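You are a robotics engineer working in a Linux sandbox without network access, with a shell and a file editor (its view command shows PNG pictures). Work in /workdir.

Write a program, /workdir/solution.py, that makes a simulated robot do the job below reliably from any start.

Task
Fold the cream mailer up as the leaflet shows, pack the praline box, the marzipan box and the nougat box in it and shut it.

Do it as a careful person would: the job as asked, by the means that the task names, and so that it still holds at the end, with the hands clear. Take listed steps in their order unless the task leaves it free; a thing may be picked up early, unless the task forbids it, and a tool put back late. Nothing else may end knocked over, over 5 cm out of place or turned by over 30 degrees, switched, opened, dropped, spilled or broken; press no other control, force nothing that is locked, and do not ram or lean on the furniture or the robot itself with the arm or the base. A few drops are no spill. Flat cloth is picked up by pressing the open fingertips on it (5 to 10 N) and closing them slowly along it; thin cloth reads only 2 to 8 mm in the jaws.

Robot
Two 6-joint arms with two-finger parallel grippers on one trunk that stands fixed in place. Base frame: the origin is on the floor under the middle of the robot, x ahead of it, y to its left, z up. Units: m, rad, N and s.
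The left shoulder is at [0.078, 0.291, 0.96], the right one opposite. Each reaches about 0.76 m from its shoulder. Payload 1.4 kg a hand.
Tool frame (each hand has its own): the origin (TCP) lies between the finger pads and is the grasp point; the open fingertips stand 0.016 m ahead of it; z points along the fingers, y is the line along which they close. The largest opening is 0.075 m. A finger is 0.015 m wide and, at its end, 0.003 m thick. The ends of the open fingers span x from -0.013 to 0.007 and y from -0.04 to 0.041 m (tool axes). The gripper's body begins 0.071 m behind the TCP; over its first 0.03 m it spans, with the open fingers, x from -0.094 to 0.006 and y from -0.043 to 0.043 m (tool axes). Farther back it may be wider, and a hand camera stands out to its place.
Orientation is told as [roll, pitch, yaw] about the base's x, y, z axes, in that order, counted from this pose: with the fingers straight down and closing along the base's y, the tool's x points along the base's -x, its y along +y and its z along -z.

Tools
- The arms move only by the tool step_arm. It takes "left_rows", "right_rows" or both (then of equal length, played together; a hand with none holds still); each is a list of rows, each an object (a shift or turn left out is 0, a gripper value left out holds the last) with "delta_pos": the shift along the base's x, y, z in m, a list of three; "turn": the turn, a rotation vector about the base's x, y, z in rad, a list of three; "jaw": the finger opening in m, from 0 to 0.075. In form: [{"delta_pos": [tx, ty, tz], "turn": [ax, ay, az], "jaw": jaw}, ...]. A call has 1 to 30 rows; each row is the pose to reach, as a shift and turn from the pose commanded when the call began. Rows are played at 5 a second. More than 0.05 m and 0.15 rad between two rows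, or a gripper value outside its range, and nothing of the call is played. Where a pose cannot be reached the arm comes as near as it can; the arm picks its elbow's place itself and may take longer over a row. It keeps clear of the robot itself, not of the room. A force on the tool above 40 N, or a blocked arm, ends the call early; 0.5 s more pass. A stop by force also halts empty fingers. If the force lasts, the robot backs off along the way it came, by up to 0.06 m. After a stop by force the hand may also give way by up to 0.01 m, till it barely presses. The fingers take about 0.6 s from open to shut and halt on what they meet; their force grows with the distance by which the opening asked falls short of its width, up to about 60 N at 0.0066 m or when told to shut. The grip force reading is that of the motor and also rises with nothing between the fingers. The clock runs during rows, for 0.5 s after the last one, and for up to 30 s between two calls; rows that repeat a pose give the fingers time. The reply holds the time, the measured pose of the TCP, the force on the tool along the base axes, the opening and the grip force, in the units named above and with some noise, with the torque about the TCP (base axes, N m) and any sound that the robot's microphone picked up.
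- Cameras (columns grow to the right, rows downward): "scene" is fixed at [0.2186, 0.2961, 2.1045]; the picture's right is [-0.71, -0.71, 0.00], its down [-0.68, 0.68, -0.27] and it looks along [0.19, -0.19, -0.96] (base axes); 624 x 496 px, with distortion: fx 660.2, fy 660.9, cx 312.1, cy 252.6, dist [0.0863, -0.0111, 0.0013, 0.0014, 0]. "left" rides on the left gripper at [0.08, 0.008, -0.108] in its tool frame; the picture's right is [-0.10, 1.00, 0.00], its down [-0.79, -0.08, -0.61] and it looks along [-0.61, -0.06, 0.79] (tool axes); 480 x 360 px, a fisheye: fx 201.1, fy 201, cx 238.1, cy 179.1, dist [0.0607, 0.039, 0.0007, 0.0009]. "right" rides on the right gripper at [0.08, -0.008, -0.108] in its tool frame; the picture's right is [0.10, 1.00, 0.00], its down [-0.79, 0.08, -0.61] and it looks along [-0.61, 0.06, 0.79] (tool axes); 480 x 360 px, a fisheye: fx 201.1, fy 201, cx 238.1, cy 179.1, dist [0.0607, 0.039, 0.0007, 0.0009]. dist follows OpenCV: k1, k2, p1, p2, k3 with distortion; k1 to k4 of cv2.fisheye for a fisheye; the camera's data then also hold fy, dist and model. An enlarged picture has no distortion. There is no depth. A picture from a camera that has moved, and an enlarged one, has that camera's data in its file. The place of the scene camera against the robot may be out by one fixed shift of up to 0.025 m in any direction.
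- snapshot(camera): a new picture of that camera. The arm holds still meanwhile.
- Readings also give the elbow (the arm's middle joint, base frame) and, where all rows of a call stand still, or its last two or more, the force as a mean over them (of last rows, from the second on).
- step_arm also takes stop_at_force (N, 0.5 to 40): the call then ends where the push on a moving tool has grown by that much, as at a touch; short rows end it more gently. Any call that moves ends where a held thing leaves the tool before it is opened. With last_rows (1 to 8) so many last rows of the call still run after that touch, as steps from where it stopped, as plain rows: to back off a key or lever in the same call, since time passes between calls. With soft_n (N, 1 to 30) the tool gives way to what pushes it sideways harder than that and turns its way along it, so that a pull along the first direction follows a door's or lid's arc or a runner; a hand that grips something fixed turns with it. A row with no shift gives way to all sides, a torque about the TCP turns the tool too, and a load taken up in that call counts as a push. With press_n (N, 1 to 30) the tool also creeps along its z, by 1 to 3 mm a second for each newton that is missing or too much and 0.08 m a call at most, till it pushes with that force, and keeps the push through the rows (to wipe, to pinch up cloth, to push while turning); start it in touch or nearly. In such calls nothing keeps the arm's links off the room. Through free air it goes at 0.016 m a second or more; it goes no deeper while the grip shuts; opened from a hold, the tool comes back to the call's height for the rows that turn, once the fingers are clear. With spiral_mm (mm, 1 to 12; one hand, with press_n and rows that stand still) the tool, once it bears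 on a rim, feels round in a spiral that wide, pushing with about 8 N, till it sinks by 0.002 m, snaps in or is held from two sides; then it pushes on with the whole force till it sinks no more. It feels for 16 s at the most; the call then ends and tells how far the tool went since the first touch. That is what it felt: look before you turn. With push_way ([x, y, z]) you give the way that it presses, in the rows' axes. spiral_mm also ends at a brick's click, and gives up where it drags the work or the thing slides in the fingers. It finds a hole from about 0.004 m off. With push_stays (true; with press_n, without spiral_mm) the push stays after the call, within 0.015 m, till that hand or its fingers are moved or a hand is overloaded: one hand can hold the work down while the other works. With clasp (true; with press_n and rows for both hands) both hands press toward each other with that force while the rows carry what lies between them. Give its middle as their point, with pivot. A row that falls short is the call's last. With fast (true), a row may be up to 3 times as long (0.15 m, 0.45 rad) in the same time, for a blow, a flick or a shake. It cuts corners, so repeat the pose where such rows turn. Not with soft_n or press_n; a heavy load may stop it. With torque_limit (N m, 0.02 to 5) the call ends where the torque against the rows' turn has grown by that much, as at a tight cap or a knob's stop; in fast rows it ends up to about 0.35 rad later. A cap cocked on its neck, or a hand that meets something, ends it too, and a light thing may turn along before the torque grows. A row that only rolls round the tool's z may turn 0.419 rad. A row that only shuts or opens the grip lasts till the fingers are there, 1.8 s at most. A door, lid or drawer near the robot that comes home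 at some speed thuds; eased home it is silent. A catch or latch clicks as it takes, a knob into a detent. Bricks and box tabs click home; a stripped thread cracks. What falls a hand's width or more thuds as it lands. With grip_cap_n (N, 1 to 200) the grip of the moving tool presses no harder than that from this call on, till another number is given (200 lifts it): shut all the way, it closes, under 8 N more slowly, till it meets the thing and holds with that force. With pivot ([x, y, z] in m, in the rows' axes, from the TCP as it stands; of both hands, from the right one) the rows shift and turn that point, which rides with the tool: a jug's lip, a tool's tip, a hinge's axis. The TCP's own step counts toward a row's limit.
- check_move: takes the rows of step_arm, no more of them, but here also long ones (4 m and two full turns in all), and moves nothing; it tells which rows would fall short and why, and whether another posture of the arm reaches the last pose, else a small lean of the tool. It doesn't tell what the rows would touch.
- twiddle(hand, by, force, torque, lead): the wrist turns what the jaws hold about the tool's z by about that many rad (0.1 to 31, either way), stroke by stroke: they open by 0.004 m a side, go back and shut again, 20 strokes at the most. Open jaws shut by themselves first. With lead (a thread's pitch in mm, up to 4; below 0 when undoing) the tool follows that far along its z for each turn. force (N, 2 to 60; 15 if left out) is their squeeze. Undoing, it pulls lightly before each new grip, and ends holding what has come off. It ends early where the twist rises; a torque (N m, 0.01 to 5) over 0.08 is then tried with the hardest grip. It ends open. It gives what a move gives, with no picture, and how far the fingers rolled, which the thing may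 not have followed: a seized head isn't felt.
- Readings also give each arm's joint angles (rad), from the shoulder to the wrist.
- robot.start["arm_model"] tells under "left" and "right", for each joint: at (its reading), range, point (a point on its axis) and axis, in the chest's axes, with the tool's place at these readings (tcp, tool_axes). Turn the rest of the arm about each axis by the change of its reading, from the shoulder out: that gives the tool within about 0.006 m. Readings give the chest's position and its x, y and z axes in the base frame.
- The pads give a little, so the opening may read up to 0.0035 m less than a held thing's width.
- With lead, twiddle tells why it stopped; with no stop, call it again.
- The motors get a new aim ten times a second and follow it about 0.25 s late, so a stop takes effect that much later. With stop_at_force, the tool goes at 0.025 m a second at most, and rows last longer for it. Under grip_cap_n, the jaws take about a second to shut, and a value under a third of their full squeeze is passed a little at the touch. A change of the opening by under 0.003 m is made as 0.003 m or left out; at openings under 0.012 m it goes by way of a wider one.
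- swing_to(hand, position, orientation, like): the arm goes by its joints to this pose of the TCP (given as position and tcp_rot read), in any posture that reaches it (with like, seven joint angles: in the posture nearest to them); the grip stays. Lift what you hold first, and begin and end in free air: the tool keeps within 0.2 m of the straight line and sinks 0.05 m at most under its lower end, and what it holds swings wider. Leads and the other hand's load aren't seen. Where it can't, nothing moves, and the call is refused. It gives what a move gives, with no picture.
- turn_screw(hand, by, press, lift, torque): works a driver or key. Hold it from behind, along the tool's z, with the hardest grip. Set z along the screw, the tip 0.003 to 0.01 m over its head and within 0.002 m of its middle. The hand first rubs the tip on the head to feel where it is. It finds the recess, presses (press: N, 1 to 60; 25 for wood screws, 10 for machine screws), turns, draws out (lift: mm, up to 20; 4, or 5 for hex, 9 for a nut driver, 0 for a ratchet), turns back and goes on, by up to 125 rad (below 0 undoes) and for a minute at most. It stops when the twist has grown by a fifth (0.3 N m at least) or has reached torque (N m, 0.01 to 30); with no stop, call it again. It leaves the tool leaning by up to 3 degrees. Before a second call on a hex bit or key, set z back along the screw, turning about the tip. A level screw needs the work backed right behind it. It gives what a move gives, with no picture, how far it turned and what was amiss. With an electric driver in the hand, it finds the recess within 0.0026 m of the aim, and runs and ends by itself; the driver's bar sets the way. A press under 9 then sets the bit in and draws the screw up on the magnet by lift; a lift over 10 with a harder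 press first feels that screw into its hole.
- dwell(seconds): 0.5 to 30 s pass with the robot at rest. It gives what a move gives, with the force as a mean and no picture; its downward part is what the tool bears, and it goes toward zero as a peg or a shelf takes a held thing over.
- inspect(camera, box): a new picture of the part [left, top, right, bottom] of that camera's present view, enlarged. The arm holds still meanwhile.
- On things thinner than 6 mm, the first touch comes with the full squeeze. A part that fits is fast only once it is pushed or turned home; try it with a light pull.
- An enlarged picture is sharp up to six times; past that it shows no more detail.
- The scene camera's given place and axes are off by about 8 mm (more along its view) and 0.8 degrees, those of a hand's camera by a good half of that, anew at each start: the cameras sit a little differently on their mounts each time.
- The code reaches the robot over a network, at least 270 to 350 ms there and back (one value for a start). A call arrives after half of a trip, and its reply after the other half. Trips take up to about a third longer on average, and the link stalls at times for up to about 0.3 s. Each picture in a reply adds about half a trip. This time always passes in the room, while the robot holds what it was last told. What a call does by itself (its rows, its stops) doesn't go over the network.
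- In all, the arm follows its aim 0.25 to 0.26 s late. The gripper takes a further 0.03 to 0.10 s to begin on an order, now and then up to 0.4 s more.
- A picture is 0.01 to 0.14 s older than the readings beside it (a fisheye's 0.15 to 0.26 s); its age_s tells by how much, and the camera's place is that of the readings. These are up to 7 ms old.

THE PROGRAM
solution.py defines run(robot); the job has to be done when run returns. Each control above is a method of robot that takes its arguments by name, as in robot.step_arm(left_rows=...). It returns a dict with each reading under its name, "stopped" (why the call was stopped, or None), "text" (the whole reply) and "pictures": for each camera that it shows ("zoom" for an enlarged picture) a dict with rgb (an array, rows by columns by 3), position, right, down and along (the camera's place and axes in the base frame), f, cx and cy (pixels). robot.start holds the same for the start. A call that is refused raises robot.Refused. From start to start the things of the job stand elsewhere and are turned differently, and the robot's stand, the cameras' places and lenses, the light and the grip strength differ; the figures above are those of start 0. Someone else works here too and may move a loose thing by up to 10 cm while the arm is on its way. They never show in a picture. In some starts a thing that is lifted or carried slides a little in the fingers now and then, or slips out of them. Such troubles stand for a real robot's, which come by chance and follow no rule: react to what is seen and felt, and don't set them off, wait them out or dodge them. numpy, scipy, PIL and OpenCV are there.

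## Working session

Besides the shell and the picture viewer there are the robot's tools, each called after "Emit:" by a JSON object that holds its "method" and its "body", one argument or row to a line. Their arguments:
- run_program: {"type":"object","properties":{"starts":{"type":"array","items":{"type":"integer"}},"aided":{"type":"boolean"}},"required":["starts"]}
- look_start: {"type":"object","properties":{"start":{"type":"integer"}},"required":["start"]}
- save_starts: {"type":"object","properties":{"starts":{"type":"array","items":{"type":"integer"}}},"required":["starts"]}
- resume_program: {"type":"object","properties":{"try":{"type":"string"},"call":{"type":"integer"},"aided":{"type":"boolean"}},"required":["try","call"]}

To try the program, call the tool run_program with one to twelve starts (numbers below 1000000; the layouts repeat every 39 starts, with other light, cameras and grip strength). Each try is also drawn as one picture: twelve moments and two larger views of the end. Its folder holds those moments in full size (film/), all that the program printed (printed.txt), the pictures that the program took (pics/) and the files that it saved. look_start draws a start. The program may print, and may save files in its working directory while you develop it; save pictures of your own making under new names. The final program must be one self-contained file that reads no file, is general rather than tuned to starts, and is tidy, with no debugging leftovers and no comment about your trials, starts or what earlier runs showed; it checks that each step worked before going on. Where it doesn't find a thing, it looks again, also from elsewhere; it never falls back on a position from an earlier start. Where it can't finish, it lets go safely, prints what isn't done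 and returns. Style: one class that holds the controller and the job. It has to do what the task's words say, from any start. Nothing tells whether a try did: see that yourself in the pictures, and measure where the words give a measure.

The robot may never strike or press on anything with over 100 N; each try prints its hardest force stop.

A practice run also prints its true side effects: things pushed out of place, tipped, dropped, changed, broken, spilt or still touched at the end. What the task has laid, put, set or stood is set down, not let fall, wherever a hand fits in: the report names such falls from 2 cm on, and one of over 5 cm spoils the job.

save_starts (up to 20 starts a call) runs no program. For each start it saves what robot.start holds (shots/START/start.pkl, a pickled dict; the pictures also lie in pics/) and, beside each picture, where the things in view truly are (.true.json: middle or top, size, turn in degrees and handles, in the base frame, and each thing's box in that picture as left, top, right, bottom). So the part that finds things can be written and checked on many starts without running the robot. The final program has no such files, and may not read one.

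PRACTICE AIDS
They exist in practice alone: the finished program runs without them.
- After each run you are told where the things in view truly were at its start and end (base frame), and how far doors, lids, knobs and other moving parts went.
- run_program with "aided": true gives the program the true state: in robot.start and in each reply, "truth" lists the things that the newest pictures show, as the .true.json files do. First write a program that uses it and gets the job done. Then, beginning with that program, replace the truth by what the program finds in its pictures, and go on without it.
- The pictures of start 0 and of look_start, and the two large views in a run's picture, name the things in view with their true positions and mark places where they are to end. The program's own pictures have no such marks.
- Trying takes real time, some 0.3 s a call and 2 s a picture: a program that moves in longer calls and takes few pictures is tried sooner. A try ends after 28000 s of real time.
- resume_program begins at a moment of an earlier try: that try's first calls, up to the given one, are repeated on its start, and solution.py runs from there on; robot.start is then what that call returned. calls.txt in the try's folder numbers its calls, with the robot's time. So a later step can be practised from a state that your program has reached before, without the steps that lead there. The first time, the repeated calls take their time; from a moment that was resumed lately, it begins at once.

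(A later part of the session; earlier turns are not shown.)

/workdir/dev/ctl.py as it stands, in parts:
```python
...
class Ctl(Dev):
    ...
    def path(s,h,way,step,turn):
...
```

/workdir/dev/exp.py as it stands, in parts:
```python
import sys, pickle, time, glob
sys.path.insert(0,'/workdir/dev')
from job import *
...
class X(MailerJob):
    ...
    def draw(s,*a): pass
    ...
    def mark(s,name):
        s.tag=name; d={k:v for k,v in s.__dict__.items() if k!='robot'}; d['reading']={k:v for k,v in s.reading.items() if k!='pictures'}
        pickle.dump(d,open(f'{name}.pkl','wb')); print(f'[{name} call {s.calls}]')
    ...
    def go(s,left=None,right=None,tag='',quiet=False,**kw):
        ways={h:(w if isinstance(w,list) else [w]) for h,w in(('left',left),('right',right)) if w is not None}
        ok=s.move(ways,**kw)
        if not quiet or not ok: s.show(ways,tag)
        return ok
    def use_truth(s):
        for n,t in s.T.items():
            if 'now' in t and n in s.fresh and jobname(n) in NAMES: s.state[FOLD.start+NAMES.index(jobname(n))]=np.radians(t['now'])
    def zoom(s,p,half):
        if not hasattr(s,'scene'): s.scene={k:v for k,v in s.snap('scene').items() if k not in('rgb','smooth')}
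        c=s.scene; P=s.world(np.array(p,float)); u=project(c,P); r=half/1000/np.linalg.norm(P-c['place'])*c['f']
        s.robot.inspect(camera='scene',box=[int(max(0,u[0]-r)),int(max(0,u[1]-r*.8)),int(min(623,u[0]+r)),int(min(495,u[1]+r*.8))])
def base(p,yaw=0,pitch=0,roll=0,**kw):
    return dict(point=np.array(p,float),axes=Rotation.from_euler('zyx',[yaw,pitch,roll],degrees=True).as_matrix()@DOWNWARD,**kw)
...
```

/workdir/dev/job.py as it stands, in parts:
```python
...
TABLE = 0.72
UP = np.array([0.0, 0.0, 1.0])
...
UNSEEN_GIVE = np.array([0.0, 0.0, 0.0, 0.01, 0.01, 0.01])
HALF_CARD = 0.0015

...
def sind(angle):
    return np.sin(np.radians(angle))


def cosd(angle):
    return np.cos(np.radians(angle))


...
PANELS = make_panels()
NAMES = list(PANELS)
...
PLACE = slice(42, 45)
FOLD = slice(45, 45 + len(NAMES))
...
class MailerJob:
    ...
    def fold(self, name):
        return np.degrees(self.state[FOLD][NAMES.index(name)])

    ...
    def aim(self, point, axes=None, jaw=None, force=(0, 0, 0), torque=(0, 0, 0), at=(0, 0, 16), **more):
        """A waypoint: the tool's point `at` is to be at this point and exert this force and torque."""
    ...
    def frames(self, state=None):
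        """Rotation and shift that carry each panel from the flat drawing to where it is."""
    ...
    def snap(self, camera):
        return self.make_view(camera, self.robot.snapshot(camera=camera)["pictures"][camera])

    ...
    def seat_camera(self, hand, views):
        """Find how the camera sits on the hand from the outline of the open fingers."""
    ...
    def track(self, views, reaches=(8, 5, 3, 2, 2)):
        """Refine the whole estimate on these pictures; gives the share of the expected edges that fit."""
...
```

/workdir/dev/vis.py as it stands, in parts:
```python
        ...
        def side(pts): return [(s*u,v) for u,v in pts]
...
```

```bash
cd /workdir
cat >> dev/job.py <<'E'

    # ---- ways of handling the card ----

    def panel(self, name, folds):
        """Rotation and shift (mm) of a panel in the mailer's frame, were these creases at these angles."""
        state = self.state.copy()
        state[PLACE] = 0
        for crease, angle in folds.items():
            state[FOLD][NAMES.index(crease)] = np.radians(angle)
        rots, shifts = self.frames(state)
        return rots[NAMES.index(name)], (shifts[NAMES.index(name)] - TABLE * UP) * 1000

    def effort(self, point, folds, bends):
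        """The least force and torque at the point that put these shares of their yield moments on the creases."""
        rows, moments = [], []
        for name, share in bends.items():
            _, hinge, axis, outline = PANELS[name]
            rot, shift = self.panel(name, folds)
            length = np.ptp(np.array(outline) @ axis) / 1000
            axis, lever = rot @ np.r_[axis, 0], (point - rot @ np.r_[hinge, 0] - shift) / 1000
            rows.append(np.r_[np.cross(axis, lever), 0.1 * axis])
            moments.append(share * CREASE_MOMENT * length)
        load = np.linalg.lstsq(np.array(rows), np.array(moments), rcond=1e-3)[0]
        return dict(force=load[:3], torque=0.1 * load[3:])

    def on_panel(self, name, spot, grip, folds, bends=None, **more):
        """An aim that rides with a panel: spot and grip are the tool's place and axes on the flat blank."""
        rot, shift = self.panel(name, folds)
        point = rot @ spot + shift
        if bends:
            more.update(self.effort(point, folds, bends))
        return self.aim(point, rot @ grip, folds=folds, **more)

    def carry(self, name, spot, grip, start, end, bends, step=6):
        count = max(1, int(np.ceil(max(abs(end[k] - start[k]) for k in end) / step)))
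        return [self.on_panel(name, spot, grip, {k: start[k] + (end.get(k, start[k]) - start[k]) * i / count for k in start}, bends)
                for i in range(1, count + 1)]

    @staticmethod
    def grip(into, camera, slant=0.0):
        """Tool axes for pinching flat card: fingers along `into`, turned by slant away from the camera's side."""
        into, camera = np.r_[into, 0.0], np.r_[camera, 0.0]
        x, z = cosd(slant) * camera + sind(slant) * into, cosd(slant) * into - sind(slant) * camera
        return np.c_[x, np.cross(z, x), z]

    def hold(self, hand, spot, axes, force=18):
        spot = np.r_[spot, 4.0]
        return [self.aim(spot + 12 * UP, axes, 0), self.aim(spot, force=-force * UP, pace=4)]

    def edge_lift(self, hinge, out, length, axes, angle, name, push=8.0, lift=2.0):
        """Aims that press one fingertip against a flat panel's cut edge and raise the panel by friction."""
        hinge, out = np.r_[hinge, 1.5], np.r_[out, 0.0]
        at = (0, 20 * np.sign(axes[:, 1] @ out), 16)
        beside = hinge + (length + 7) * out
        come = [self.aim(beside + 25 * UP, axes, 40, at=at)]
        work = [self.aim(beside - UP, force=-2 * UP, at=at, pace=5),
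                self.aim(hinge + length * out - UP, force=-push * out - UP, at=at, pace=3)]
        for a in np.linspace(0, angle, int(angle / 5) + 1)[1:]:
            along, across = cosd(a) * out + sind(a) * UP, cosd(a) * UP - sind(a) * out
            work.append(self.aim(hinge + length * along - UP, force=lift * across - push * along, at=at, pace=3, folds={name: a}))
        leave = [self.aim(hinge + (length + 4) * along, at=at, pace=5),
                 self.aim(hinge + (length + 10) * out + (length + 5) * UP, at=at, folds={name: angle - 22})]
        return come, work, leave
E
sed -i 's/^HALF_CARD = 0.0015/HALF_CARD = 0.0015\nCREASE_MOMENT = 1.0/' dev/job.py
cat > solution.py <<'E'
import sys, re; sys.path.insert(0,'/workdir/dev')
from exp import *
def run(robot):
    J=X(robot,'/workdir/runs/016_start4/cal.pkl'); A=J.attitude
    J.go([J.aim((0,0,60)),base([0.3,0.4,0.9],swing=True)],quiet=True)
    V=[]
    for p,ax in(((60,0,120),A(0,10,-5)),((40,20,90),A(70,0,-10)),((100,60,80),A(20,40,-15)),((60,-20,80),A(30,-10,-20))):
        J.go(right=J.aim(p,ax,75,swing=True),quiet=True); V.append(J.snap('right'))
    J.seat_camera('right',V)
    print([round(J.track([v],(24,16,10,6,4,2.5,2)),2) for v in V])
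    come,work,leave=J.edge_lift((77,181),(1,0),56,A(0,12,-15),65,'right wing')
    J.go([J.aim((-10,181,80),A(0,-15,-15),0,swing=True)],[dict(come[0],swing=True)],quiet=True); print(J.track([J.snap('right')]))
    J.mark('cal')
    come,work,leave=J.edge_lift((77,181),(1,0),56,A(0,12,-15),65,'right wing')
    J.go(J.hold('left',(-10,181),A(0,-15,-15)),come,tag='hold')
    J.go(right=work[:2],tag='edge'); J.go(right=work[2:8]); J.go(right=work[8:]); J.draw(); J.zoom((80,150,30),130); J.go(right=leave)
    J.use_truth(); J.snap('right')
    J.go([J.aim((-10,181,50)),J.aim((-10,-10,50),A(-60,-12,-15))]+J.hold('left',(-10,-10),A(-60,-12,-15)),quiet=True); J.snap('left')
    J.mark('wing')
    w=J.fold('right wing'); print(w)
    G=J.grip((-1,0),(0,-1),-10); spot=np.array([113,183,0.]); f={'right wing':w,'back':0,'lid':0}
    J.go(right=[J.on_panel('right wing',spot-35*G[:,2],G,f,jaw=22),J.on_panel('right wing',spot,G,f,pace=8)]); J.draw(); J.snap('right')
    J.go(right=[J.on_panel('right wing',spot,G,f,jaw=0,rows=4)],tag='pinch')
    for end,b in(({'back':30},{'back':1,'lid':.5}),({'back':60},{'back':1,'lid':.5}),({'back':50,'lid':-30},{'back':0,'lid':-1}),({'lid':-70},{'back':0,'lid':-1}),({'back':85,'lid':-60},{'back':1,'lid':0}),({'back':112,'lid':-60},{'back':1,'lid':0}),({'back':95,'lid':-95},{'back':0,'lid':-1}),({'back':90,'lid':-75},{'back':0,'lid':0})):
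        J.go(right=J.carry('right wing',spot,G,f,end,b),tag=str(end)); f.update(end)
        if end.get('back') in(60,112): J.draw(); J.zoom((40,80,60),200); J.snap('left')
    J.go(right=[J.on_panel('right wing',spot,G,f,jaw=22,rows=3),J.on_panel('right wing',spot-40*G[:,2],G,f)]); J.draw(); J.zoom((40,80,60),200); J.snap('right'); J.snap('left')
    J.mark('back')
E
python3 dev/dry.py 4
```

```text
[1.0, 1.0, 1.0, 1.0]
1.0
[cal] 32s
[wing] 54s
43.0Traceback (most recent call last):
  File "/workdir/dev/dry.py", line 87, in <module>
    runpy.run_path('/workdir/solution.py')['run'](F); print('dry time',round(F.clock))
    ~~~~~~~~~~~~~~~~~~~~~~~~~~~~~~~~~~~~~~~~~~~~~^^^
  File "/workdir/solution.py", line 22, in run
    J.go(right=[J.on_panel('right wing',spot-35*G[:,2],G,f,jaw=22),J.on_panel('right wing',spot,G,f,pace=8)]); J.draw(); J.snap('right')
    ~~~~^^^^^^^^^^^^^^^^^^^^^^^^^^^^^^^^^^^^^^^^^^^^^^^^^^^^^^^^^^^^^^^^^^^^^^^^^^^^^^^^^^^^^^^^^^^^^^^^^^^^^
  File "/workdir/dev/exp.py", line 44, in go
    ok=s.move(ways,**kw)
  File "/workdir/dev/dry.py", line 61, in checked
    plans={h:s.plan(h,a,pace) for h,a in ways.items()}; n=max(map(len,plans.values())); worst={}; state=s.state.copy()
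             ~~~~~~^^^^^^^^^^
  File "/workdir/dev/job.py", line 256, in plan
    q = self.reach(hand, start + (end - start) * part - rot @ at, rot, rows[-1]["q"])
  File "/workdir/dev/job.py", line 264, in reach
    raise GiveUp(f"the {hand} hand cannot reach {np.round(place, 3)} {np.round(q, 2)}")
job.GiveUp: the right hand cannot reach [ 0.6 -0.1  0.8] [0.3 1.4 0.4 1.1 1.1 0.3]
```

```bash
cd /workdir; cat solution.py; wc -l dev/*.py
```

```text
import sys, re; sys.path.insert(0,'/workdir/dev')
from exp import *
def run(robot):
    J=X(robot,'/workdir/runs/016_start4/cal.pkl'); A=J.attitude
    J.go([J.aim((0,0,60)),base([0.3,0.4,0.9],swing=True)],quiet=True)
    V=[]
    for p,ax in(((60,0,120),A(0,10,-5)),((40,20,90),A(70,0,-10)),((100,60,80),A(20,40,-15)),((60,-20,80),A(30,-10,-20))):
        J.go(right=J.aim(p,ax,75,swing=True),quiet=True); V.append(J.snap('right'))
    J.seat_camera('right',V)
    print([round(J.track([v],(24,16,10,6,4,2.5,2)),2) for v in V])
    come,work,leave=J.edge_lift((77,181),(1,0),56,A(0,12,-15),65,'right wing')
    J.go([J.aim((-10,181,80),A(0,-15,-15),0,swing=True)],[dict(come[0],swing=True)],quiet=True); print(J.track([J.snap('right')]))
    J.mark('cal')
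    come,work,leave=J.edge_lift((77,181),(1,0),56,A(0,12,-15),65,'right wing')
    J.go(J.hold('left',(-10,181),A(0,-15,-15)),come,tag='hold')
    J.go(right=work[:2],tag='edge'); J.go(right=work[2:8]); J.go(right=work[8:]); J.draw(); J.zoom((80,150,30),130); J.go(right=leave)
    J.use_truth(); J.snap('right')
    J.go([J.aim((-10,181,50)),J.aim((-10,-10,50),A(-60,-12,-15))]+J.hold('left',(-10,-10),A(-60,-12,-15)),quiet=True); J.snap('left')
    J.mark('wing')
    w=J.fold('right wing'); print(w)
    G=J.grip((-1,0),(0,-1),-10); spot=np.array([113,183,0.]); f={'right wing':w,'back':0,'lid':0}
    J.go(right=[J.on_panel('right wing',spot-35*G[:,2],G,f,jaw=22),J.on_panel('right wing',spot,G,f,pace=8)]); J.draw(); J.snap('right')
    J.go(right=[J.on_panel('right wing',spot,G,f,jaw=0,rows=4)],tag='pinch')
    for end,b in(({'back':30},{'back':1,'lid':.5}),({'back':60},{'back':1,'lid':.5}),({'back':50,'lid':-30},{'back':0,'lid':-1}),({'lid':-70},{'back':0,'lid':-1}),({'back':85,'lid':-60},{'back':1,'lid':0}),({'back':112,'lid':-60},{'back':1,'lid':0}),({'back':95,'lid':-95},{'back':0,'lid':-1}),({'back':90,'lid':-75},{'back':0,'lid':0})):
        J.go(right=J.carry('right wing',spot,G,f,end,b),tag=str(end)); f.update(end)
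        if end.get('back') in(60,112): J.draw(); J.zoom((40,80,60),200); J.snap('left')
    J.go(right=[J.on_panel('right wing',spot,G,f,jaw=22,rows=3),J.on_panel('right wing',spot-40*G[:,2],G,f)]); J.draw(); J.zoom((40,80,60),200); J.snap('right'); J.snap('left')
    J.mark('back')
   58 dev/ctl.py
   87 dev/dry.py
   61 dev/exp.py
  596 dev/job.py
   26 dev/layouts.py
  130 dev/lib.py
    9 dev/mont.py
   18 dev/plot.py
  115 dev/vis.py
 1100 total
```

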